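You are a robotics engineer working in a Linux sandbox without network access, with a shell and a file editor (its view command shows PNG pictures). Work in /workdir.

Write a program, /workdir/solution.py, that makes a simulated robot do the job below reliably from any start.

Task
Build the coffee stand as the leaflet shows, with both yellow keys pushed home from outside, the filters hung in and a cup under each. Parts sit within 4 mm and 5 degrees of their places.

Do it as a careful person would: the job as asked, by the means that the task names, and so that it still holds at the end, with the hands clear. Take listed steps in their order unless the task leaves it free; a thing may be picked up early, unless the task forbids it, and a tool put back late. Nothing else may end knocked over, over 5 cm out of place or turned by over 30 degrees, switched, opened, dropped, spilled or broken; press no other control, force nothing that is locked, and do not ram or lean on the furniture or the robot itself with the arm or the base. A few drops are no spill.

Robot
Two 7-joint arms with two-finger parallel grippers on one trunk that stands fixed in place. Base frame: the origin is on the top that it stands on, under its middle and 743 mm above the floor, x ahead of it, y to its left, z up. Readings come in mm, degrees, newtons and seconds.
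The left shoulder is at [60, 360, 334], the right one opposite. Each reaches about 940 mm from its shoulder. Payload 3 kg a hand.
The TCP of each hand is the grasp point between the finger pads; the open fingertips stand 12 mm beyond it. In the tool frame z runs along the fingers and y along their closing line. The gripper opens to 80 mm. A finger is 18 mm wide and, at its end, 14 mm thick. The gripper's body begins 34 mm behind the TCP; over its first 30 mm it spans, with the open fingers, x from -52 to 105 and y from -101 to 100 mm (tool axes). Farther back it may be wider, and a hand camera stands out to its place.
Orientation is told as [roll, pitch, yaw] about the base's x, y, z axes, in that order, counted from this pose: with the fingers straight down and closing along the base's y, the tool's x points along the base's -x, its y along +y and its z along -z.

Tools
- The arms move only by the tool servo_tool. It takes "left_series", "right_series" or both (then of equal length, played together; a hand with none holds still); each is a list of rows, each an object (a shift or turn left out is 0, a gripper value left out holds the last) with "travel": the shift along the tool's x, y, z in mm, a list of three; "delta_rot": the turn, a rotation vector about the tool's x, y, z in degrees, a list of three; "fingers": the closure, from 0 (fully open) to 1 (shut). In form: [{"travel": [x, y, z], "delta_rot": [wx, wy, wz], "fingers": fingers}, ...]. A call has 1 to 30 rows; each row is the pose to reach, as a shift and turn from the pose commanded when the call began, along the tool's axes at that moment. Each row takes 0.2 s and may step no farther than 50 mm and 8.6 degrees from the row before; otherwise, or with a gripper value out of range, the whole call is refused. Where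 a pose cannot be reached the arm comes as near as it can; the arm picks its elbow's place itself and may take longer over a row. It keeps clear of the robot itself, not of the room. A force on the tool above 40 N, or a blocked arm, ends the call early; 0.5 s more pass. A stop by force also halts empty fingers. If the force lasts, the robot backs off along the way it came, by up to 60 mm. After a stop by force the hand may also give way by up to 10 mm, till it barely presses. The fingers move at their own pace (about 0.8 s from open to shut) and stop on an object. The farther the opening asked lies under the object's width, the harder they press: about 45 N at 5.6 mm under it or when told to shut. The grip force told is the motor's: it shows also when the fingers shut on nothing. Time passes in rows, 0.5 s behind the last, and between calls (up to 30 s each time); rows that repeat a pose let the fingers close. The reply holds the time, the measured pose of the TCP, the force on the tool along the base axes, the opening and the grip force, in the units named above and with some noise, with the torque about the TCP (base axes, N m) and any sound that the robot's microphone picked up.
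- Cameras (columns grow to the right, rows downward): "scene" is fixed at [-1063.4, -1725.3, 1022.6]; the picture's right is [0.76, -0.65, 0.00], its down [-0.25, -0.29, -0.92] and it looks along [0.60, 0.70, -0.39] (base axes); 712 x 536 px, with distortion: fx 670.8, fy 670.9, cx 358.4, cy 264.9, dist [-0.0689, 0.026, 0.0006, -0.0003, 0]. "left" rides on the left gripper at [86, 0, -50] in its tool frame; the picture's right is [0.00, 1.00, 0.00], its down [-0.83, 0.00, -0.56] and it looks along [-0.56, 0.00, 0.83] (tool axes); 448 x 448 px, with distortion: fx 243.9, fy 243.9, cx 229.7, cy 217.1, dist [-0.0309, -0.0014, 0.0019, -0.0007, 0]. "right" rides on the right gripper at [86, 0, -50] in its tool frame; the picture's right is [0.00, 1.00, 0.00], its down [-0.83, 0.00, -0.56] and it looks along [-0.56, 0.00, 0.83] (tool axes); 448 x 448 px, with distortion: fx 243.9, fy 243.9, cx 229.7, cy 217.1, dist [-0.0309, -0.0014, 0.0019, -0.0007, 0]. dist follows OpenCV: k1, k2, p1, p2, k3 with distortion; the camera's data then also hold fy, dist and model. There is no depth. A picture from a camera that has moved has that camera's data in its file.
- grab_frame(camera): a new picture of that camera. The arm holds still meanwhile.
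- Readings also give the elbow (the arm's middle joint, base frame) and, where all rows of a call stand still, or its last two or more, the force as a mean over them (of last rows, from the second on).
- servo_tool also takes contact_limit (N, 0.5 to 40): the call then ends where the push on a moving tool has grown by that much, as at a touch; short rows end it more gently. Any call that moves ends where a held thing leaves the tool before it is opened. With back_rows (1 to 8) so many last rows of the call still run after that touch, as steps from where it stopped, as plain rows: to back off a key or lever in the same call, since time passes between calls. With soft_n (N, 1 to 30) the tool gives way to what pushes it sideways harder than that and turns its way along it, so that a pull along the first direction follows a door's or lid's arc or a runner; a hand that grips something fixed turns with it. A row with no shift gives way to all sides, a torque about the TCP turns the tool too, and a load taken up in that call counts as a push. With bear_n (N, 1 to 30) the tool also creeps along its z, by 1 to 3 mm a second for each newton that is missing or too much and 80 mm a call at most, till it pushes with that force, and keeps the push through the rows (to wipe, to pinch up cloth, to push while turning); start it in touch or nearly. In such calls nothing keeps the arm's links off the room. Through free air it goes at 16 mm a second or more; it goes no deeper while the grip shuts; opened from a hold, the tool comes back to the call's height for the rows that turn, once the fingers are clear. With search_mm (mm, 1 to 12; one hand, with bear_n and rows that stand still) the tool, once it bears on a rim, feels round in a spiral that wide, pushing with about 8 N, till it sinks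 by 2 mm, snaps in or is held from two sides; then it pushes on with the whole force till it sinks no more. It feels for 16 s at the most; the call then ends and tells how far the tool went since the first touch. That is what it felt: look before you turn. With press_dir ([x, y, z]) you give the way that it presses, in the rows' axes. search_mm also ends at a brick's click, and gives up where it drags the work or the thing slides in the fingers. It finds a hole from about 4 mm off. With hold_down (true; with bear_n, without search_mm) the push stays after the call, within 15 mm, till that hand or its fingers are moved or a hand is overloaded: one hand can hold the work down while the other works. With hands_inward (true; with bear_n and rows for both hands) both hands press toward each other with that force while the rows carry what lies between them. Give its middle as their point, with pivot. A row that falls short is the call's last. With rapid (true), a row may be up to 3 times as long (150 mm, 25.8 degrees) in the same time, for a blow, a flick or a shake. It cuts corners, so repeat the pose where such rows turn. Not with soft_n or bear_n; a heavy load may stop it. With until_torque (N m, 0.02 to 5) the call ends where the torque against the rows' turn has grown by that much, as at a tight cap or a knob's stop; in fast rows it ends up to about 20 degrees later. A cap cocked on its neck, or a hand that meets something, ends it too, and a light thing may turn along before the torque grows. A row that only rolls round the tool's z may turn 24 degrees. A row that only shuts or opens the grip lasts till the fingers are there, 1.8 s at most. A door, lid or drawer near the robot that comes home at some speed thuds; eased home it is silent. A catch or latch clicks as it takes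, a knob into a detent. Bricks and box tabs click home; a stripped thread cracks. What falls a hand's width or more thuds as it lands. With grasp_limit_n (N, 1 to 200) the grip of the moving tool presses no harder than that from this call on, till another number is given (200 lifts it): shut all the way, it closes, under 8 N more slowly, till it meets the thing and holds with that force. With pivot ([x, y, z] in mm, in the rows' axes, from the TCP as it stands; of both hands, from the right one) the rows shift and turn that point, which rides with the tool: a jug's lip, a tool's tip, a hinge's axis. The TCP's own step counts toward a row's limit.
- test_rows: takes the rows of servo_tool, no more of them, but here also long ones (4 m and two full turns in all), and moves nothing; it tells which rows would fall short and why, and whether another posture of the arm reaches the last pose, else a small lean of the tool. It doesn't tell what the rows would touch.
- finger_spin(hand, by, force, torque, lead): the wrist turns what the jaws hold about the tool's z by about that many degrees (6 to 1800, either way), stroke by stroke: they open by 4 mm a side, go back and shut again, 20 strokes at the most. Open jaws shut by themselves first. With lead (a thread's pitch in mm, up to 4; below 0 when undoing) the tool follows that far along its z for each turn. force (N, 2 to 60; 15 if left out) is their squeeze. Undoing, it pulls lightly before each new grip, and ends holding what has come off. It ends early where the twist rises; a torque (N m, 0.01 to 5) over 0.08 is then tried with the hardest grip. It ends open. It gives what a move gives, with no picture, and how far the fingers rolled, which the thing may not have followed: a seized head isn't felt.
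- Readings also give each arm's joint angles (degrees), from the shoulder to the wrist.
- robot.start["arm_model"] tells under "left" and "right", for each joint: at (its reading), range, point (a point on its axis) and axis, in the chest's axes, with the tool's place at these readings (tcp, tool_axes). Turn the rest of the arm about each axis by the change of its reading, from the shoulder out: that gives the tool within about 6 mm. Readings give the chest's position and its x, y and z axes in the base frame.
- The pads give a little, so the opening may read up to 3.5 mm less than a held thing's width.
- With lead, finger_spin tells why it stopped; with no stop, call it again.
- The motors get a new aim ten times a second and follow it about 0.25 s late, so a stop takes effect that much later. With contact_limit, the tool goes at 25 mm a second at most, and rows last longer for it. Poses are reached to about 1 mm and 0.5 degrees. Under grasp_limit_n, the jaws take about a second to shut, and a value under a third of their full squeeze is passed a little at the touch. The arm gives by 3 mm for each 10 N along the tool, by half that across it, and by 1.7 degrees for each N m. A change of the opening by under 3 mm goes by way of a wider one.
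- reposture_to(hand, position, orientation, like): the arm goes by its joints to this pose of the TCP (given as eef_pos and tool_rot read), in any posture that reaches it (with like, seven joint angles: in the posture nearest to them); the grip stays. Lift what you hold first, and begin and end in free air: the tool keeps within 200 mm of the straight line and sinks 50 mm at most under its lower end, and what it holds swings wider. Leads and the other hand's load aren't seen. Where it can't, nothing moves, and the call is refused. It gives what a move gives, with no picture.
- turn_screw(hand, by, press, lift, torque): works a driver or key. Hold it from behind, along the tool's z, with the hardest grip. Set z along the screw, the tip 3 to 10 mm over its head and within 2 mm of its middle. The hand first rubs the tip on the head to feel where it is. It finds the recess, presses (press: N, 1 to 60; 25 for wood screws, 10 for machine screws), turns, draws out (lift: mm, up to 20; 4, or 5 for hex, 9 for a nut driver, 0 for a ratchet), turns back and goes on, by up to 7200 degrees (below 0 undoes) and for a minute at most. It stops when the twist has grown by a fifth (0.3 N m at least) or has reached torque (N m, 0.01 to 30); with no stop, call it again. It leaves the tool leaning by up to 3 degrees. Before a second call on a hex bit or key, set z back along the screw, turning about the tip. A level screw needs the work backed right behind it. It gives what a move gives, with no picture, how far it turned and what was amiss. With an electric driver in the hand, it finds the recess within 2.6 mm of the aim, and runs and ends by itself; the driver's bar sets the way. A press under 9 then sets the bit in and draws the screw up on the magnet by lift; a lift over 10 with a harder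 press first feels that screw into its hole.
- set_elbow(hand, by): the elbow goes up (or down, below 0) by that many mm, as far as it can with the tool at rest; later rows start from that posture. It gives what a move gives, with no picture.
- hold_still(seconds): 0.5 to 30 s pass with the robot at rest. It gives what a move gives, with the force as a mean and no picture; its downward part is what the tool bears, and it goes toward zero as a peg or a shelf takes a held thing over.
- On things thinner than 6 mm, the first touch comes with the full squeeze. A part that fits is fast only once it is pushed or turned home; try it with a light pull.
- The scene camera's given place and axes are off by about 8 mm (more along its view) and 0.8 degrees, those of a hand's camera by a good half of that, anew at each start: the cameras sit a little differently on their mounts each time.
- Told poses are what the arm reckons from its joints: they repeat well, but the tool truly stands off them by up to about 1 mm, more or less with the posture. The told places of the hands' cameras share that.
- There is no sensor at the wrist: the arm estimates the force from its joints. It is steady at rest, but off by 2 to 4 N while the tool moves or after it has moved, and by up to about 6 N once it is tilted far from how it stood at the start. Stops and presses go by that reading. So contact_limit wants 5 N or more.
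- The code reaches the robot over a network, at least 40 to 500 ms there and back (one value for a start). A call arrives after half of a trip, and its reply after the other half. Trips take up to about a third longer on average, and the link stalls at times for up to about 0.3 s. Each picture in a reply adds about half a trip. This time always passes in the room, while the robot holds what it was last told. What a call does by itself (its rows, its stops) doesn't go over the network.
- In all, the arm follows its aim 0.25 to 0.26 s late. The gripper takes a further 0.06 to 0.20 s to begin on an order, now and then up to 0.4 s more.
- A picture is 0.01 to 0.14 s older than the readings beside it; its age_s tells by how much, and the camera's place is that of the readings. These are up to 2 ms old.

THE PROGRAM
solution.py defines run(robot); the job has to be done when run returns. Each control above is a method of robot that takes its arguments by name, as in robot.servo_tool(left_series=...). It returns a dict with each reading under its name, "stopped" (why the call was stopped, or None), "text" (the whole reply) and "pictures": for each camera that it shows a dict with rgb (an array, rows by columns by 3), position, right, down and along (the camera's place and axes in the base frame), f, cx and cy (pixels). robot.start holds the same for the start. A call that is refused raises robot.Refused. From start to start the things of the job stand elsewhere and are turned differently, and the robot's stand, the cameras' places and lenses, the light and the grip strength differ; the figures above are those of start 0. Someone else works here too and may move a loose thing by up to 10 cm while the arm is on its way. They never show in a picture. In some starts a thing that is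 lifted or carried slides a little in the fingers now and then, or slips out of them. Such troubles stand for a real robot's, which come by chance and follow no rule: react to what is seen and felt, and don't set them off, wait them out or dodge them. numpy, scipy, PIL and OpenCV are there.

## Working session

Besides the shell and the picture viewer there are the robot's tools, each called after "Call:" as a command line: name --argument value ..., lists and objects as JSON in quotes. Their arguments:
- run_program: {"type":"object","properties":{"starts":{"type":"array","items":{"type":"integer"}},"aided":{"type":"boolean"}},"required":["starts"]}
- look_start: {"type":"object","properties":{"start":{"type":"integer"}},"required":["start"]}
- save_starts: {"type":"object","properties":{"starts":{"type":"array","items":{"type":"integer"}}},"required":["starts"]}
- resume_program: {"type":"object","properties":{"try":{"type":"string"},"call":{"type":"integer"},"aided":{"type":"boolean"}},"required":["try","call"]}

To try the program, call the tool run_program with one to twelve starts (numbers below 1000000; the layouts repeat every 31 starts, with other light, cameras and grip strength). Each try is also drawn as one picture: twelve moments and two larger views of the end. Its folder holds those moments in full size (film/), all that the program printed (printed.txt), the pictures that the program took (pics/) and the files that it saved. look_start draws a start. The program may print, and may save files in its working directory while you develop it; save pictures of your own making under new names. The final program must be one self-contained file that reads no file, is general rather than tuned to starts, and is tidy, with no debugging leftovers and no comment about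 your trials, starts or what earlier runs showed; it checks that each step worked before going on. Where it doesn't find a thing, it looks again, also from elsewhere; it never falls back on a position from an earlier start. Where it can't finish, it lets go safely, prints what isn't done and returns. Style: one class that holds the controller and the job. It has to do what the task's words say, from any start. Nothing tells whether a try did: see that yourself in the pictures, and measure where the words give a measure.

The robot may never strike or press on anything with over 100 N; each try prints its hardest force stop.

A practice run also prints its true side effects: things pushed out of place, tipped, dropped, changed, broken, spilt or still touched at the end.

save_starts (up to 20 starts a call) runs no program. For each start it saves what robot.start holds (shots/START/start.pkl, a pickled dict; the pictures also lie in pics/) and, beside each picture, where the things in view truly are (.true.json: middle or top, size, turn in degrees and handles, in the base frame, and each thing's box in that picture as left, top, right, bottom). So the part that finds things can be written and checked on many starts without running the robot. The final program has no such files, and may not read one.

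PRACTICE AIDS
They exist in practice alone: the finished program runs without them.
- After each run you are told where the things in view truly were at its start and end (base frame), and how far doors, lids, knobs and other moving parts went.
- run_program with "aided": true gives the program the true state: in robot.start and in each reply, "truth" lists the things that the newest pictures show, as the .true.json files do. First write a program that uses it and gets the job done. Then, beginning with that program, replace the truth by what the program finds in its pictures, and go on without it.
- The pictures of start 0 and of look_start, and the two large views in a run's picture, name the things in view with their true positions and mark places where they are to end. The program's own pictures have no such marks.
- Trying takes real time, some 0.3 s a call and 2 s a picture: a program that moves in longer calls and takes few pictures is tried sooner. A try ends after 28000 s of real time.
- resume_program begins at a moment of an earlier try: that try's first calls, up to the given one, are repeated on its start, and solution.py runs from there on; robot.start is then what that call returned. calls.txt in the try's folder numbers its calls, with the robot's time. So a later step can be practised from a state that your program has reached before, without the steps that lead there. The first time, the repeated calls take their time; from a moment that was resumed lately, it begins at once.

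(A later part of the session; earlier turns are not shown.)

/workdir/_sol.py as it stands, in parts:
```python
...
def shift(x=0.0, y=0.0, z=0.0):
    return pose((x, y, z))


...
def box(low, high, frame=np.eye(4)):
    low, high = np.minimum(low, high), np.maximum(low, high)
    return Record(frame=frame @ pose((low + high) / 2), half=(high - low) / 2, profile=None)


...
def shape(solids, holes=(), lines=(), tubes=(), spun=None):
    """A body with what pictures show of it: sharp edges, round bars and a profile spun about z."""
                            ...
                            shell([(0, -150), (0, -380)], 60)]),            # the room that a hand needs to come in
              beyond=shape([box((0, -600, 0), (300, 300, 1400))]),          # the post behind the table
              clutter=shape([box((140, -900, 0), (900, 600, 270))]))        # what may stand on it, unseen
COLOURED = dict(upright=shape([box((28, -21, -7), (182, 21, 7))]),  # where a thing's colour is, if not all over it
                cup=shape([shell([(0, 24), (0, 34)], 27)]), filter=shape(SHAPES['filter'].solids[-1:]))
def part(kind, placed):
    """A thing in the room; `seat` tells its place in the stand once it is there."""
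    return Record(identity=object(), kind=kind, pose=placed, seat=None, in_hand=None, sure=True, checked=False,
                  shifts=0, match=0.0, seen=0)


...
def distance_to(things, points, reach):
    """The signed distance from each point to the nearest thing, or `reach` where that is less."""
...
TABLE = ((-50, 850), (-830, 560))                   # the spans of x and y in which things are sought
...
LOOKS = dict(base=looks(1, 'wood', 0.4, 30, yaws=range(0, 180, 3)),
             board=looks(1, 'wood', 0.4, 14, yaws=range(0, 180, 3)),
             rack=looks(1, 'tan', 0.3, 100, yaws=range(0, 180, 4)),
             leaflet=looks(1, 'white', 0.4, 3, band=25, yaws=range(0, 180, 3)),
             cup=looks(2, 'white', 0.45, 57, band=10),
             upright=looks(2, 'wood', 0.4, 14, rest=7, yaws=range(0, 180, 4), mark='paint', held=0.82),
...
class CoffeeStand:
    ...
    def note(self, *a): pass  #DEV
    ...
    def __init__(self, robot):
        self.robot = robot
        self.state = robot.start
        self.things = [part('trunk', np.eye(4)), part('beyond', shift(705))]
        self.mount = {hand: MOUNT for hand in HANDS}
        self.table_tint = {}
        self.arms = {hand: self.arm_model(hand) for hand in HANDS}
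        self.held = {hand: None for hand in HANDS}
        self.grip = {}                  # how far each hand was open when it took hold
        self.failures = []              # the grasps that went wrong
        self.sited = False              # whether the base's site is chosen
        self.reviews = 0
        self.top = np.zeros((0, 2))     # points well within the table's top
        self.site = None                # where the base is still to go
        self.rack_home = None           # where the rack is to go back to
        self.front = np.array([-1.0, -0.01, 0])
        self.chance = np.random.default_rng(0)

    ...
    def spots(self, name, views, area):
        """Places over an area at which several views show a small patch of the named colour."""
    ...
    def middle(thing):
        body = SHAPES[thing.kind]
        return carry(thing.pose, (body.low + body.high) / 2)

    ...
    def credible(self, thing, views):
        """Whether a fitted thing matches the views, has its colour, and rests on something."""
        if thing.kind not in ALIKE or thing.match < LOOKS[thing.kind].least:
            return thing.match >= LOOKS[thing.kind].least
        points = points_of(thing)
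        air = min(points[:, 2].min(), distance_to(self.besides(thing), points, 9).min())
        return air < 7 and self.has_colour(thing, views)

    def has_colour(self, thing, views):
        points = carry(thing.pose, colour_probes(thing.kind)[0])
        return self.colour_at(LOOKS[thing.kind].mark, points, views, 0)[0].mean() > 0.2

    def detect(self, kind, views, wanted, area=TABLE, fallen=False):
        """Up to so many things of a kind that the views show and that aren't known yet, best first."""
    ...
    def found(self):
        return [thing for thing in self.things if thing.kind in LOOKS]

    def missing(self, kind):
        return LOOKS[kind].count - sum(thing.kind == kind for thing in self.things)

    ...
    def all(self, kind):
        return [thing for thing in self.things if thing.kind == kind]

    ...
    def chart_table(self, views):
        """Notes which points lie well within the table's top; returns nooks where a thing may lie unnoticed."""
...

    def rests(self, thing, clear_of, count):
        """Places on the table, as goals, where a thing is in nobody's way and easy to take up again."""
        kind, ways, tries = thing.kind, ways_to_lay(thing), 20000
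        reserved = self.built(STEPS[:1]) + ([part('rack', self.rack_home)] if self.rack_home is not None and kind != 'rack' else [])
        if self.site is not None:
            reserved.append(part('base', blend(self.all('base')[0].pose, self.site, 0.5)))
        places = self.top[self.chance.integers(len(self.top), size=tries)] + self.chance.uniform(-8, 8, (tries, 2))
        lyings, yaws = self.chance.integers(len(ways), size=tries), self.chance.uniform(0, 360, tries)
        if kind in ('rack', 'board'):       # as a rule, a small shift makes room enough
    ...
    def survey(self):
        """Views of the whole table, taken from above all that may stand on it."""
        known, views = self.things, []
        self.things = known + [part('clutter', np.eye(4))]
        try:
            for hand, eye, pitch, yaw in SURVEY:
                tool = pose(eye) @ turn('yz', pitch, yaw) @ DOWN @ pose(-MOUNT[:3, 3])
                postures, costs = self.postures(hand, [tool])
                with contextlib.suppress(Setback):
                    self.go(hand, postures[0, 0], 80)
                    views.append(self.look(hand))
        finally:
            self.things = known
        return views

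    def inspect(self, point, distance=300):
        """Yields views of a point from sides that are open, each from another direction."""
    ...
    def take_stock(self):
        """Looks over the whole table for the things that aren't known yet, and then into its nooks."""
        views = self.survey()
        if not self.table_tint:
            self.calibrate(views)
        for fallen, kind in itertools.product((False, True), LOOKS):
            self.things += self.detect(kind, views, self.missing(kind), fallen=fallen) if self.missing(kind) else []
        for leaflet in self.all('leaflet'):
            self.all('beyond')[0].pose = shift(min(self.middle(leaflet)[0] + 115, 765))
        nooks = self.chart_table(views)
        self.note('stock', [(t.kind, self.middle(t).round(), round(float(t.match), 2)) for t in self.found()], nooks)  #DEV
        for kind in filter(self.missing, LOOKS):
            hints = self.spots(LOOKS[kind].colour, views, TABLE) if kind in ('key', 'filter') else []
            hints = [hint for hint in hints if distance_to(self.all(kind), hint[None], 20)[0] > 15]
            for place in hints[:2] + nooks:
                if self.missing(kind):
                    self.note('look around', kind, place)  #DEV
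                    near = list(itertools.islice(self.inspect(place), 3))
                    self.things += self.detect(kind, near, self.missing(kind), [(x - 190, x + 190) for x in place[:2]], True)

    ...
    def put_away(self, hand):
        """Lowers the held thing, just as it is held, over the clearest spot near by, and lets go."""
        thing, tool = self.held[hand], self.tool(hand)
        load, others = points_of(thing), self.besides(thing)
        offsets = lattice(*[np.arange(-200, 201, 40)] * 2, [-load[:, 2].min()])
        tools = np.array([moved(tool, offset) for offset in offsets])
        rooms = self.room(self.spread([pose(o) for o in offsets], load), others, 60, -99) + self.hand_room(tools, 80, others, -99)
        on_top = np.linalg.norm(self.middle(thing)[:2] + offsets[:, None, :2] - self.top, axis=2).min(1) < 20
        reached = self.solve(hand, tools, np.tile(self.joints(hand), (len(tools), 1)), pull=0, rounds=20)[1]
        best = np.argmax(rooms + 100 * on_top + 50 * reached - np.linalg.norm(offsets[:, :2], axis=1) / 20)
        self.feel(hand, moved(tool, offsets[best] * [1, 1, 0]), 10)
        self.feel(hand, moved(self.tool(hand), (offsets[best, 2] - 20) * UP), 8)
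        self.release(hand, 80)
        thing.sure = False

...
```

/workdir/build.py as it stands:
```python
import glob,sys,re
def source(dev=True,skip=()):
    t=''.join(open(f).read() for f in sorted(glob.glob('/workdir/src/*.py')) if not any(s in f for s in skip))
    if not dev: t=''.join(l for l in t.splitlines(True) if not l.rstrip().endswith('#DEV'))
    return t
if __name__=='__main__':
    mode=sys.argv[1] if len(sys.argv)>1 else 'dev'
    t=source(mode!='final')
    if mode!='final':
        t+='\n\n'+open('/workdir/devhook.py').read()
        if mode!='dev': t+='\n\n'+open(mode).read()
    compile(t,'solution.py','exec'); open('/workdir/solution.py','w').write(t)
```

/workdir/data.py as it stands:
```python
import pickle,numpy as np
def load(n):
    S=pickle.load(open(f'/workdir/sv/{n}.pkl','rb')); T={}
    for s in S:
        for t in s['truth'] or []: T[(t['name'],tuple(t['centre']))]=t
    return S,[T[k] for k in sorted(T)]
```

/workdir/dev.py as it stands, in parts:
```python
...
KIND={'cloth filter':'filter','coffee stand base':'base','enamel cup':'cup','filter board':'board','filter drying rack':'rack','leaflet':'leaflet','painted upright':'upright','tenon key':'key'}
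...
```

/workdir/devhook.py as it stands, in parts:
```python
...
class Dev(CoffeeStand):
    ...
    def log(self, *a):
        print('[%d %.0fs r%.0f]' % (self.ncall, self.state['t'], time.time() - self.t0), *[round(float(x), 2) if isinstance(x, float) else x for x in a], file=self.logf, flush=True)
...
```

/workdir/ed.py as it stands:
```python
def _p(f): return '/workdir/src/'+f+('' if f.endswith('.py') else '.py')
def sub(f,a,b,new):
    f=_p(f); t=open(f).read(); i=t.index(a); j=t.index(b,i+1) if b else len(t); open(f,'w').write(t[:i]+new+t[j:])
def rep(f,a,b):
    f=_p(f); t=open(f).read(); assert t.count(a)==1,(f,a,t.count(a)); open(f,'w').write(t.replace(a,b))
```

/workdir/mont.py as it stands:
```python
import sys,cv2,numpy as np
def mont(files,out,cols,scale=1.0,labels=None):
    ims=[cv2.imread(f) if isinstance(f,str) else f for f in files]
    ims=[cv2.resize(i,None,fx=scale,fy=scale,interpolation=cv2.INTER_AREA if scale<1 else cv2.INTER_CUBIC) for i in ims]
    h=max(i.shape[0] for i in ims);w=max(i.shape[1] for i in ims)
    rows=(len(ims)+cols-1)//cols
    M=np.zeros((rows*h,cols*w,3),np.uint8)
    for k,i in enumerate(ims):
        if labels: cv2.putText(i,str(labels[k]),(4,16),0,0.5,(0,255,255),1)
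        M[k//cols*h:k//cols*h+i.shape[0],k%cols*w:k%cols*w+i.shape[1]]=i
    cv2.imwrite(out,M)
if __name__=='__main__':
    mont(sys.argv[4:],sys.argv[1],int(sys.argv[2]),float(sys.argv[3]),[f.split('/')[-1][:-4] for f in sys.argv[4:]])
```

```bash
cd /workdir; cat > t44.py <<'E'
import glob,re,os,collections,numpy as np,sys
H=collections.defaultdict(list)
for r in sorted(glob.glob('runs/0[12]*')):
    if not os.path.exists(r+'/log.txt') or r[5:8]<sys.argv[1] or r[-2:] in('45',): continue
    L=open(r+'/log.txt').read().splitlines(); zs=None; kind=None
    for i,l in enumerate(L):
        if 'MOVE' in l: kind=l.split('MOVE')[1].split()[0]+(' rest' if 'None' in l else ' seat'); zs=None
        m=re.search(r'\[\s*(-?[\d.]+)\s+(-?[\d.]+)\s+(-?[\d.]+)\s*\] F',l)
        if m: p=[float(x) for x in m.groups()]
        if 'contac=25' in l or (kind and 'base' in kind and 'op 41' in l and zs is None): zs=[p]; t0=l
        elif zs is not None and m: zs.append(p)
        if zs is not None and 'slipped out' in l:
            nxt=[x for x in L[i:i+90] if 'seek '+kind.split()[0] in x][:1]
            print(r[5:],l.split()[0],kind,'calls',len(zs),'rise',round(p[2]-zs[0][2]+10),'far',round(np.hypot(p[0]-zs[0][0],p[1]-zs[0][1])),'at',np.round(p),nxt and nxt[0].split('seek')[1][:62]); zs=None
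        if zs is not None and 'confirm' in l: H[kind].append(round(max(z[2] for z in zs))); zs=None
for k in sorted(H): print(k,sorted(H[k]))
E
python3 t44.py 015
```

```text
015_start12 [412 key seat calls 1 rise 10 far 0 at [ 625. -606.   24.]  key True [ 624.3 -629.4   11. ] [-0. -0.  1.]
015_start12 [528 key seat calls 10 rise 340 far 232 at [530. 309. 355.]  key False [549.2 307.9  20.7] [ 0.3 -0.4  0.9]
015_start17 [109 base rest calls 5 rise 116 far 69 at [302. -19. 146.]  base True [299.4 -19.4  15. ] [ 0. -0.  1.]
015_start17 [197 cup seat calls 1 rise 10 far 0 at [ 569. -367.   52.]  cup False [ 577.  -371.8   29. ] [ 0. -0.  1.]
015_start7 [307 cup rest calls 1 rise 10 far 0 at [332. -80.  81.]  cup False [322.8 -74.4  29. ] [-0. -0.  1.]
016_start17 [177 cup seat calls 2 rise 91 far 2 at [ 592. -360.  132.]  cup True [ 616.4 -419.2   22.8] [-0.5  0.8 -0. ] 0.49 False
016_start17 [290 cup rest calls 4 rise 97 far 20 at [ 575. -421.  128.]  cup False [ 569.  -419.9   38.6] [-0.8 -0.1  0.6] 0.08 False
016_start21 [621 rack rest calls 2 rise 90 far 1 at [ 334. -485.  187.]  rack True [ 334.4 -484.4   50.3] [0. 0. 1.] 0.91 False
016_start21 [644 rack rest calls 3 rise 90 far 125 at [ 254. -578.  186.]  rack True [ 280.4 -556.4   50. ] [ 0. -0.  1.] 0.94 False
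016_start7 [139 base rest calls 6 rise 108 far 28 at [ 244. -181.  138.]  base True [ 232.8 -199.    15. ] [ 0. -0.  1.] 0.88 False
017_start35 [160 base rest calls 6 rise 110 far 0 at [ 215. -190.  139.]  base True [ 215.4 -192.    15. ] [ 0. -0.  1.] 0.84 False
017_start35 [189 base rest calls 6 rise 111 far 1 at [ 217. -193.  140.]  base True [ 216.  -194.9   15. ] [-0.  0.  1.] 0.81 False
017_start40 [160 upright seat calls 3 rise 102 far 52 at [321. 234. 119.]  upright True [328.8 249.4   7. ] [-0. -0.  1.] 0.78 False
017_start40 [201 upright seat calls 5 rise 159 far 128 at [334. 130. 175.]  upright True [302.2 228.8  16.4] [-0.  -0.2  1. ] 0.79 False
017_start40 [230 upright seat calls 2 rise 89 far 1 at [278. 228. 116.]  upright True [298.2 232.7   7. ] [-0. -0.  1.] 0.81 False
017_start51 [45 board rest calls 3 rise 91 far 249 at [471. 285. 104.]  board True [476.5 274.9   7.3] [ 0. -0.  1.] 0.92 False
017_start51 [315 cup rest calls 2 rise 77 far 1 at [ 664. -511.  111.]  cup True [ 668.3 -527.8   22.7] [-0.5 -0.8 -0. ] 0.69 False
017_start54 [69 base rest calls 5 rise 109 far 0 at [230. -42. 138.]  base True [227.7 -42.4  15. ] [ 0. -0.  1.] 0.87 False
017_start54 [275 upright seat calls 2 rise 90 far 0 at [ 373. -268.  107.] []
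017_start56 [170 upright seat calls 2 rise 90 far 1 at [268. 321. 106.]  upright True [244.1 318.5   7.2] [-0. -0.  1.] 0.88 False
017_start56 [197 upright seat calls 2 rise 86 far 2 at [270. 308. 103.]  upright True [251.  311.3   7. ] [-0. -0.  1.] 0.88 False
017_start56 [222 upright seat calls 2 rise 87 far 1 at [272. 300. 103.]  upright True [268.5 314.6   7.2] [0. 0. 1.] 0.88 False
017_start56 [649 filter seat calls 2 rise 108 far 1 at [ 224. -637.  128.]  filter True [ 265.2 -607.4   17.7] [-0.3 -0.9  0.3] 0.76 Fals
017_start59 [136 base rest calls 5 rise 110 far 1 at [257. -44. 140.]  base True [257.6 -44.3  15. ] [ 0. -0.  1.] 0.9 False
017_start59 [200 upright seat calls 2 rise 88 far 0 at [267. 347. 104.]  upright True [238.  332.7   7.1] [-0.  0.  1.] 0.88 False
017_start59 [227 upright seat calls 2 rise 82 far 0 at [262. 322.  99.]  upright True [257.9 356.2   7. ] [ 0. -0.  1.] 0.86 False
017_start59 [255 upright seat calls 2 rise 89 far 1 at [284. 350. 106.]  upright True [263.  343.    7.7] [ 0. -0.  1.] 0.62 False
017_start59 [338 cup seat calls 3 rise 91 far 1 at [455. -15. 133.]  cup True [507.1 -69.4  22.8] [-0.5  0.8  0. ] 0.75 False
017_start59 [510 key seat calls 2 rise 81 far 1 at [524. 310.  94.]  key True [513.5 292.8  11. ] [ 0. -0.  1.] 0.77 False
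017_start59 [579 filter seat calls 2 rise 108 far 1 at [401. 411. 131.]  filter True [387.4 473.5  18.5] [-0.4  0.9  0.3] 0.71 False
020_start31 [185 upright rest calls 2 rise 86 far 1 at [ 252. -327.  102.]  upright True [ 261.7 -308.9    7. ] [0. 0. 1.] 0.87 False
020_start34 [95 base rest calls 6 rise 113 far 2 at [ 197. -142.  143.]  base True [ 197.4 -141.5   15. ] [0. 0. 1.] 0.93 False
020_start34 [119 base rest calls 6 rise 114 far 6 at [ 201. -136.  144.]  base True [ 202.  -140.1   15. ] [-0.  0.  1.] 0.87 False
020_start36 [462 cup seat calls 3 rise 502 far 124 at [563. 216. 544.]  cup True [545.7 193.   22.8] [-0.5  0.8  0. ] 0.56 False
020_start36 [495 cup seat calls 3 rise 159 far 13 at [ 447. -145.  201.]  cup True [ 496.6 -200.1   37. ] [0.9 0.4 0. ] 0.71 False
020_start36 [527 key rest calls 3 rise 90 far 177 at [356. 299. 113.]  key True [425.6 259.7  11. ] [-0. -0.  1.] 0.63 False
020_start36 [907 rack rest calls 3 rise 90 far 181 at [ 369. -462.  187.]  rack False [ 368.8 -461.6   50.1] [0. 0. 1.] 0.22 False
020_start39 [90 key rest calls 4 rise 207 far 570 at [ 596. -524.  221.]  key False [ 586.4 -540.6   11.1] [-0. -0.  1.] 0.13 False
020_start39 [121 base rest calls 6 rise 113 far 7 at [ 209. -114.  144.]  base True [ 205.7 -102.8   15. ] [ 0. -0.  1.] 0.88 False
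020_start39 [142 base rest calls 6 rise 112 far 10 at [ 210. -114.  143.]  base True [ 208.3 -102.3   15. ] [0. 0. 1.] 0.82 False
020_start39 [168 base rest calls 6 rise 102 far 85 at [215. -18. 134.]  base True [215.2 -72.6  15. ] [ 0. -0.  1.] 0.88 False
020_start39 [189 base rest calls 5 rise 100 far 38 at [212. -34. 133.]  base True [214.8 -75.   15. ] [0. 0. 1.] 0.82 False
020_start39 [372 cup seat calls 3 rise 90 far 3 at [ 404. -218.  132.]  cup True [ 345.1 -181.4   22.8] [-0.5  0.8  0. ] 0.65 False
020_start39 [398 cup rest calls 5 rise 70 far 50 at [ 394. -182.  104.]  cup True [ 437.7 -196.5   28.9] [ 0. -0.  1.] 0.73 False
020_start39 [449 board seat calls 2 rise 90 far 1 at [509. 409. 106.]  board True [513.4 407.3   7.2] [ 0. -0.  1.] 0.93 False
020_start41 [47 board rest calls 2 rise 27 far 0 at [323. 158.  42.] []
020_start41 [169 base rest calls 5 rise 108 far 0 at [221. -84. 138.]  base True [220.9 -84.2  15. ] [0. 0. 1.] 0.9 False
020_start41 [764 filter seat calls 3 rise 181 far 80 at [ 494. -656.  201.]  filter True [ 506.9 -637.7   17. ] [-0.3  0.9  0.3] 0.73 Fals
020_start46 [333 key seat calls 2 rise 84 far 1 at [528. -14. 100.]  key True [522.8 -33.9  11. ] [ 0. -0.  1.] 0.78 False
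020_start46 [357 key seat calls 4 rise 297 far 167 at [ 425. -148.  313.]  key True [ 489.5 -189.8    8. ] [ 0.  1. -0.] 0.79 False
020_start47 [72 filter rest calls 3 rise 108 far 4 at [ 280. -280.  147.]  filter True [ 328.7 -235.2   53.2] [0.5 0.8 0.1] 0.73 False
020_start47 [255 cup seat calls 2 rise 91 far 2 at [435. -14. 133.] []
020_start47 [281 cup seat calls 2 rise 89 far 1 at [442. -19. 131.] []
020_start47 [2070 rack rest calls 2 rise 90 far 1 at [ 396. -517.  186.]  rack True [ 395.7 -505.    50.3] [-0. -0.  1.] 0.89 False
base rest [129, 130, 130, 130, 221, 221, 222, 222, 222, 222, 222, 222, 222, 222, 222, 459, 459, 459, 459, 460, 460, 460, 460, 460]
board rest [104, 104, 104, 104, 105, 106, 107, 107, 108, 108, 108, 109, 110, 110, 175]
board seat [299, 299, 334, 343, 368, 368, 369, 369, 369, 369, 369, 369, 369, 369, 370, 371, 372, 426, 599, 637, 703]
cup rest [124, 124, 124, 128, 129, 131, 131, 132, 132, 133, 133, 133, 133, 133, 135, 136, 140, 194, 202, 202, 202, 202, 202, 202, 203, 203, 271, 272, 272, 272, 273, 285, 322, 344, 406]
cup seat [139, 140, 203, 209, 210, 234, 270, 272, 272, 272, 279, 280, 304, 346, 348, 351, 352, 352, 353, 353, 353, 354, 359, 359, 359, 360, 360, 361, 410, 419, 425, 434, 439, 451, 452, 452, 459, 532, 541, 562, 575, 605, 610, 708, 715]
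filter rest [128, 130, 131, 138, 138, 160, 168, 171, 186, 194, 197, 198, 199, 205, 214, 215, 218, 218, 223, 227, 256, 275, 287, 335, 561, 721]
filter seat [349, 349, 349, 349, 350, 350, 350, 350, 350, 350, 350, 350, 350, 351, 351, 351, 351, 351, 351, 352, 352, 353, 365, 402, 402, 402, 403, 403, 403, 403, 403, 403, 403, 404, 404, 404, 405, 406, 408, 418, 418, 419, 419, 419, 419, 419, 419, 420, 420, 421, 421, 422, 422, 422, 424, 451, 512, 563, 625, 710]
key rest [104, 106, 106, 107, 112, 113, 113, 114, 114, 114, 174, 174, 174, 175, 176, 176, 176, 177, 182, 183, 183, 183, 183, 183, 184, 228, 244, 245, 246, 252, 267, 325, 434, 447, 534]
key seat [278, 278, 278, 278, 278, 278, 278, 279, 279, 280, 280, 280, 280, 280, 280, 280, 296, 297, 299, 305, 307, 324, 328, 330, 347, 347, 348, 348, 348, 348, 348, 348, 348, 348, 348, 348, 348, 348, 348, 348, 348, 348, 348, 349, 349, 349, 350, 350, 350, 350, 350, 351, 351, 363, 373, 379, 407, 510, 538, 552, 600]
rack rest [186, 186, 186, 186, 186, 186, 187, 187, 187, 187, 187, 187, 187, 187, 187, 187, 187, 187, 187, 187, 187, 187, 187, 187, 188, 214, 256, 327, 404, 512, 564]
upright rest [104, 106, 106, 107, 107, 164, 177, 177, 188, 189, 204, 496]
upright seat [170, 170, 170, 170, 170, 175, 175, 176, 178, 194, 195, 195, 195, 195, 195, 220, 220, 220, 220, 220, 220, 220, 220, 220, 220, 220, 220, 220, 220, 220, 220, 221, 240, 247, 277, 290, 290, 290, 290, 290, 290, 290, 291, 360, 425, 442, 476, 539, 558, 716]
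```

```bash
cd /workdir; python3 - <<'E'
from dev import *
for n in range(31):
    S,T=load(n); d={KIND[t['name']]:t for t in T}
    far=max((t for t in T if KIND[t['name']]!='leaflet'),key=lambda t:t['centre'][0])
    print(n,'leaf',d['leaflet']['centre'][:2],d['leaflet']['yaw'],'base',d['base']['centre'][:2],d['base']['yaw'],'rack',d['rack']['centre'][:2],d['rack']['yaw'],'far',KIND[far['name']],far['centre'][:2], 'scene',np.round(S[0]['start'].get('pictures',{}).get('scene',{}).get('position',[0]),0))
E
ls shots | head -40; ls runs/020_start45/film
```

```text
0 leaf [633.0, -120.0] -88.0 base [163.0, -92.0] 89.0 rack [264.0, -437.0] -82.0 far key [478.0, -212.0] scene [0]
1 leaf [639.0, -200.0] -90.0 base [219.0, -206.0] -85.0 rack [189.0, -563.0] -92.0 far key [494.0, -105.0] scene [0]
2 leaf [633.0, -254.0] -89.0 base [237.0, -203.0] -84.0 rack [313.0, -567.0] -93.0 far key [490.0, -78.0] scene [0]
3 leaf [588.0, -221.0] -90.0 base [197.0, -140.0] -92.0 rack [235.0, -489.0] -78.0 far key [443.0, -30.0] scene [0]
4 leaf [589.0, -200.0] -90.0 base [216.0, -190.0] -89.0 rack [257.0, -575.0] -71.0 far filter [454.0, -636.0] scene [0]
5 leaf [631.0, -68.0] -93.0 base [234.0, -93.0] -102.0 rack [369.0, -461.0] -91.0 far filter [523.0, -541.0] scene [0]
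6 leaf [632.0, -63.0] -92.0 base [224.0, -104.0] -98.0 rack [403.0, -440.0] -89.0 far filter [529.0, -542.0] scene [0]
7 leaf [645.0, -226.0] -90.0 base [228.0, -206.0] -83.0 rack [231.0, -551.0] -100.0 far key [491.0, -179.0] scene [0]
8 leaf [631.0, -118.0] -92.0 base [203.0, -111.0] -178.0 rack [276.0, -415.0] -90.0 far key [460.0, -456.0] scene [0]
9 leaf [642.0, -100.0] -89.0 base [250.0, -107.0] -97.0 rack [261.0, -471.0] -95.0 far cup [480.0, -49.0] scene [0]
10 leaf [613.0, -131.0] -90.0 base [221.0, -83.0] -93.0 rack [320.0, -425.0] -90.0 far key [470.0, 13.0] scene [0]
11 leaf [640.0, -189.0] -90.0 base [266.0, -184.0] -91.0 rack [354.0, -536.0] -94.0 far key [509.0, -267.0] scene [0]
12 leaf [644.0, -89.0] -89.0 base [264.0, -95.0] -86.0 rack [347.0, -482.0] -102.0 far key [502.0, -155.0] scene [0]
13 leaf [639.0, -100.0] -90.0 base [189.0, -95.0] 103.0 rack [324.0, -436.0] -103.0 far key [504.0, -281.0] scene [0]
14 leaf [579.0, 34.0] -45.0 base [300.0, -260.0] -72.0 rack [586.0, -464.0] -43.0 far filter [751.0, -313.0] scene [0]
15 leaf [624.0, -309.0] -92.0 base [236.0, -175.0] -90.0 rack [188.0, -540.0] -84.0 far key [468.0, -566.0] scene [0]
16 leaf [609.0, -144.0] -89.0 base [269.0, -76.0] -91.0 rack [280.0, -442.0] -93.0 far key [482.0, -344.0] scene [0]
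17 leaf [639.0, 9.0] -88.0 base [238.0, -44.0] -95.0 rack [280.0, -383.0] -79.0 far key [492.0, -75.0] scene [0]
18 leaf [639.0, -50.0] -90.0 base [170.0, -42.0] -101.0 rack [320.0, -373.0] -93.0 far filter [483.0, -339.0] scene [0]
19 leaf [639.0, -100.0] -90.0 base [249.0, -88.0] -79.0 rack [302.0, -462.0] -89.0 far key [488.0, 42.0] scene [0]
20 leaf [641.0, -179.0] -90.0 base [266.0, -183.0] -90.0 rack [319.0, -506.0] -89.0 far key [514.0, -48.0] scene [0]
21 leaf [637.0, -178.0] -93.0 base [274.0, -193.0] -96.0 rack [253.0, -578.0] -101.0 far cup [454.0, -303.0] scene [0]
22 leaf [644.0, -237.0] -91.0 base [225.0, -187.0] -85.0 rack [205.0, -557.0] -96.0 far key [507.0, -117.0] scene [0]
23 leaf [637.0, -63.0] -89.0 base [228.0, -45.0] -64.0 rack [276.0, -419.0] -87.0 far key [503.0, -303.0] scene [0]
24 leaf [639.0, -100.0] -90.0 base [262.0, -108.0] -88.0 rack [351.0, -440.0] -87.0 far filter [532.0, -479.0] scene [0]
25 leaf [639.0, -50.0] -90.0 base [283.0, -47.0] -93.0 rack [375.0, -378.0] -96.0 far filter [519.0, -477.0] scene [0]
26 leaf [645.0, -153.0] -91.0 base [225.0, -162.0] 87.0 rack [233.0, -509.0] -115.0 far cup [463.0, -208.0] scene [0]
27 leaf [644.0, -107.0] -90.0 base [227.0, -109.0] -77.0 rack [333.0, -438.0] -93.0 far key [469.0, -18.0] scene [0]
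28 leaf [639.0, -50.0] -90.0 base [258.0, -46.0] -90.0 rack [300.0, -418.0] -97.0 far filter [468.0, -522.0] scene [0]
29 leaf [639.0, -200.0] -90.0 base [288.0, -183.0] -92.0 rack [269.0, -518.0] -85.0 far key [498.0, -128.0] scene [0]
30 leaf [639.0, -200.0] -90.0 base [223.0, -202.0] -95.0 rack [198.0, -570.0] -103.0 far cup [480.0, -131.0] scene [0]
0
1
10
11
12
13
14
15
16
17
18
19
2
20
21
22
23
24
25
26
27
28
29
3
30
31
32
33
4
5
6
7
8
9
00_0s.png
01_93s.png
02_155s.png
03_320s.png
04_493s.png
05_839s.png
06_1035s.png
07_1424s.png
08_1756s.png
09_2401s.png
10_2808s.png
11_3235s.png
```

```bash
cd /workdir; ls shots/14/pics; python3 - <<'E'
import cv2,numpy as np
ims=[cv2.imread(f'/workdir/shots/{n}/pics/000_scene.png') for n in (14,3,17,15)]
cv2.imwrite('/workdir/v/m.png',np.vstack([np.hstack(ims[:2]),np.hstack(ims[2:])]))
E
```

```text
000_left.json
000_left.png
000_left.true.json
000_right.json
000_right.png
000_right.true.json
000_scene.json
000_scene.png
000_scene.true.json
```

View /workdir/v/m.png

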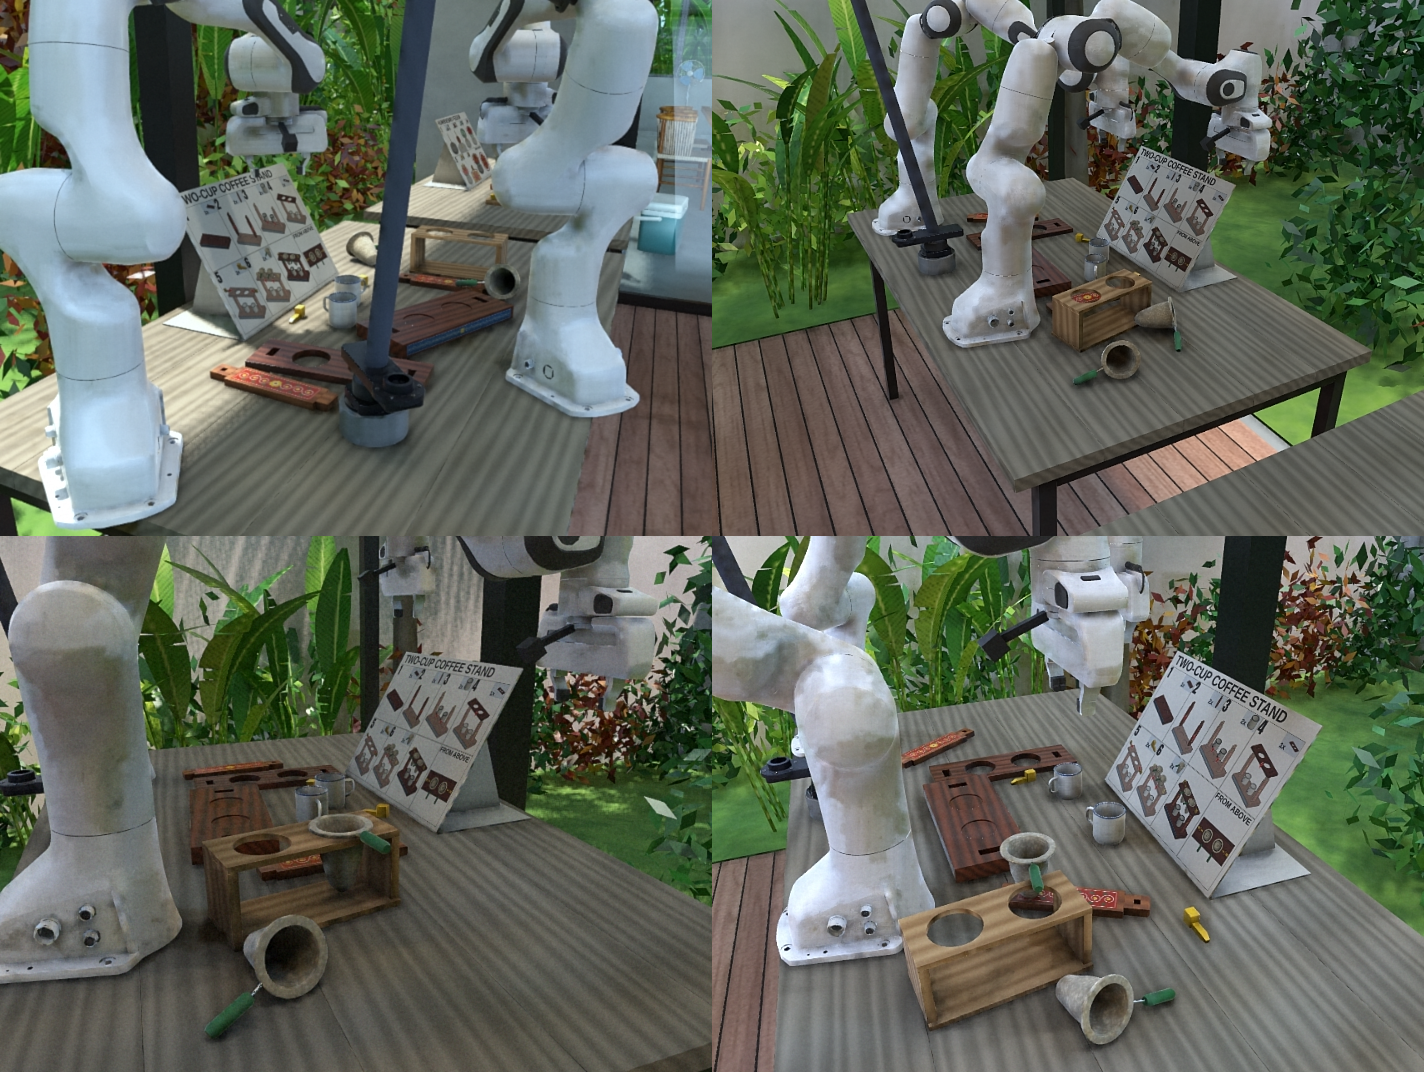

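```bash
cd /workdir; cp -r src /tmp/src_ctx10a; cat dry.py pr.sh; cat t36.py; python3 - <<'E'
from ed import *
rep('10_shapes',"""              beyond=shape([box((0, -600, 0), (300, 300, 1400))]),          # the post behind the table
              clutter=shape([box((140, -900, 0), (900, 600, 270))]))        # what may stand on it, unseen
""","""              beyond=shape([box((212, -330, 0), (500, 330, 1400))]),        # the post behind the leaflet
              clutter=shape([box((140, -900, 0), (900, 600, 270)),          # where anything may stand, unseen
                             box((790, -900, 0), (900, 600, 1400))]))
""")
rep('20_class',"self.things = [part('trunk', np.eye(4)), part('beyond', shift(705))]","self.things = [part('trunk', np.eye(4))]")
rep('80_look',"self.things = known + [part('clutter', np.eye(4))]","self.things = known + ([] if self.all('leaflet') else [part('clutter', np.eye(4))])")
sub('80_look',"        for fallen, kind in itertools.product((False, True), LOOKS):",None,'''        for fallen in (False, True):
            for kind in filter(self.missing, LOOKS):
                self.things += self.detect(kind, views, self.missing(kind), fallen=fallen)
            nooks = self.chart_table(views)
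        self.things += [part('beyond', leaflet.pose) for leaflet in self.all('leaflet') if not self.all('beyond')]
        self.note('stock', [(t.kind, self.middle(t).round(), round(float(t.match), 2)) for t in self.found()], nooks)  #DEV
        for kind in filter(self.missing, LOOKS):
            hints = self.spots(LOOKS[kind].colour, views, TABLE) if kind in ('key', 'filter') else []
            hints = [hint for hint in hints if self.off_top(hint[None])[0] < 120
                     and distance_to(self.all(kind) + self.all('leaflet'), hint[None], 20)[0] > 5]
            for place in hints[:2] + nooks:
                if self.missing(kind):
                    self.note('look around', kind, place)  #DEV
                    near = list(itertools.islice(self.inspect(place), 3))
                    self.things += self.detect(kind, near, self.missing(kind), [(x - 190, x + 190) for x in place[:2]], True)
''')
rep('40_find',"        return air < 7 and self.has_colour(thing, views)","        return air < 7 and self.off_top(points).min() < 120 and self.has_colour(thing, views)")
rep('60_plan',"    def rests(self",'''    def off_top(self, points):
        """How far each point lies beside the inner part of the table's top, once that is known."""
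        return np.linalg.norm(points[:, None, :2] - self.top, axis=2).min(1) if len(self.top) else np.zeros(len(points))

    def rests(self''')
rep('85_hands',"on_top = np.linalg.norm(self.middle(thing)[:2] + offsets[:, None, :2] - self.top, axis=2).min(1) < 20","on_top = self.off_top(self.middle(thing) + offsets) < 20")
E
```

```text
from dev import *
import plan2d,warnings
warnings.simplefilter('ignore')
class Dry(CoffeeStand):
    def setq(s,h,q):
        T=s.forward(h,q)[0][0]; s.state=dict(s.state); s.state[h+'_joint angles']=np.degrees(q); s.state[h+'_eef_pos']=T[:3,3]
        s.state[h+'_tool_rot']=Rotation.from_matrix((T@DOWN)[:3,:3]).as_euler('xyz',degrees=True)
    def dump(s,tag,*x):
        pickle.dump(({k:v for k,v in vars(s).items() if k not in('robot','ims')},x),open(f'v/st_{s.no}_{tag}.pkl','wb'))
    def travel(s,h,q):
        if np.abs(s.joints(h)-q).max()<0.03: return
        w=s.route(h,s.joints(h),q,s.opening(h),25) or s.o.append("~") or s.route(h,s.joints(h),q,s.opening(h),10)
        if w is None: s.o.append('!!NOROUTE%d'%s.n); s.dump('route%d'%s.n,h,q)
        s.setq(h,q)
    def review(s): return True
    def make_sure(s): pass
    def set_fingers(s,h,o,**k): s.state=dict(s.state); s.state[h+'_opening']=o
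    def sl(s,h,T): s.setq(h,s.solve(h,T[None],s.joints(h)[None],pull=0,rounds=15)[0][0])
    def perform(s,m):
        h=m.hand; t=m.thing
        if len(sys.argv)==2: s.dump('m%d'%s.n); s.ims.append(plan2d.draw(s.things,'%d %s'%(s.n,t.kind),.36))
        if m.goal is None:
            s.go(h,m.taking(),m.grasp.opening); t.checked=True; s.o.append('p'+h[0]); return
        s.go(h,m.taking(),m.grasp.opening); T=t.pose@m.grasp.pose; s.sl(h,moved(T,m.way[-1])); s.held[h]=t; t.in_hand=inverse(m.grasp.pose); s.set_fingers(h,m.grasp.width)
        if t.kind=='base': s.site=None
        else: s.go(h,m.setting)
        s.held[h]=None; s.set_fingers(h,m.grasp.opening)
        if t.kind=='rack' and s.rack_home is None: s.rack_home=t.pose
        a=T; b=m.goal.pose@m.grasp.pose
        s.o.append('%s%s%s%.0f/%.0f'%(t.kind[0].upper() if m.goal.final else t.kind[:2], '^' if m.goal.place is not None and not m.goal.final else ':',h[0],np.degrees(np.arccos(min(1,-a[2,2]))),np.degrees(np.arccos(min(1,-b[2,2])))))
        t.pose=m.goal.after; t.seat=m.goal if m.goal.place is not None else None; t.shifts+=t.seat is None
        s.sl(h,b@shift(z=-HOVER)); s.n+=1
def restore(f):
    d,x=pickle.load(open(f,'rb')); job=Dry.__new__(Dry); vars(job).update(d); return job,x
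def dry(n):
    job,V,T=mk(n); job.__class__=Dry; job.o=[]; job.ims=[]; job.n=0; job.no=n; t0=time.time()
    job.things,job.mount,job.table_tint,job.top=pickle.load(open(f'sv/full{n}.pkl','rb')); job.things=[part(t.kind,t.pose) for t in job.things]
    job.all('beyond')[0].pose=shift(min(job.middle(job.all('leaflet')[0])[0]+115,765))
    for h in HANDS: job.setq(h,PARKED)
    ims=[plan2d.draw(job.things,str(n),.45)]; fails=0
    while job.n<30:
        try:
            if not job.advance(): break
        except Setback as e:
            job.o.append('!!'+str(e).replace('no way to put a ','').replace(' in its place','')[:12]); job.dump('stuck'); fails+=1
            if fails>1: break
    if not all(k.checked for k in job.all('key')): job.o.append('!!pinch')
    r=job.all('rack')[0]
    if job.rack_home is not None and gap(r.pose,job.rack_home)[0]>40: job.o.append('!!RACK')
    ims.append(plan2d.draw(job.things,str(n),.45))
    if job.ims: mont(job.ims[:16],'v/m.png',4)
    cv2.imwrite(f'v/dry{n}.png',np.hstack(ims))
    print(n,'%ds'%(time.time()-t0),job.n,job.stand()[:2,3].round(),*job.o,flush=True)
if __name__=='__main__':
    for a in sys.argv[1:]: dry(int(a))
# bash pr.sh script n1 n2 ... : two processes
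export OMP_NUM_THREADS=1 OPENBLAS_NUM_THREADS=1; s=$1; shift; a=(); b=(); i=0; for x in "$@"; do if (( i++ % 2 )); then b+=($x); else a+=($x); fi; done
(python3 $s ${a[@]} > v/o1.txt 2>&1 & sleep 2; python3 $s ${b[@]} > v/o2.txt 2>&1; wait); cat v/o1.txt v/o2.txt | sort -n -s
from dry import *
job,_=restore('v/st_%s_stuck.pkl'%sys.argv[1]); kind=sys.argv[2]
cv2.imwrite('v/m.png',plan2d.draw(job.things,'stuck',.6))
nm=job.next_move
def next_move(thing,goals=(),keep=()):
    print('next_move',thing.kind,len(goals),[t.kind for t in keep]); m=nm(thing,goals,keep); print(' ->',thing.kind,m and (m.thing.kind,m.goal.pose[:2,3])); return m
job.next_move=next_move
li=job.liftings
def liftings(thing,others,movable=(),effort=FAIR):
    P=li(thing,others,movable,effort)
    if effort>BRIEF: print('  liftings',thing.kind,effort,len(P),[(p.hand[0],round(float(p.cost),1),p.grasp.width,[b.kind for b in p.blockers],p.taking() is not None) for p in P[:6]],sum(p.taking() is not None for p in P))
    return P
job.liftings=liftings
rs=job.rests
def rests(*a,**k):
    x=rs(*a,**k); print('  rests',a[0].kind,len(x),[(int(g.pose[0,3]),int(g.pose[1,3])) for g in x[:6]]); return x
job.rests=rests
try: job.part_move(kind)
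except Setback as e: print(e)
```

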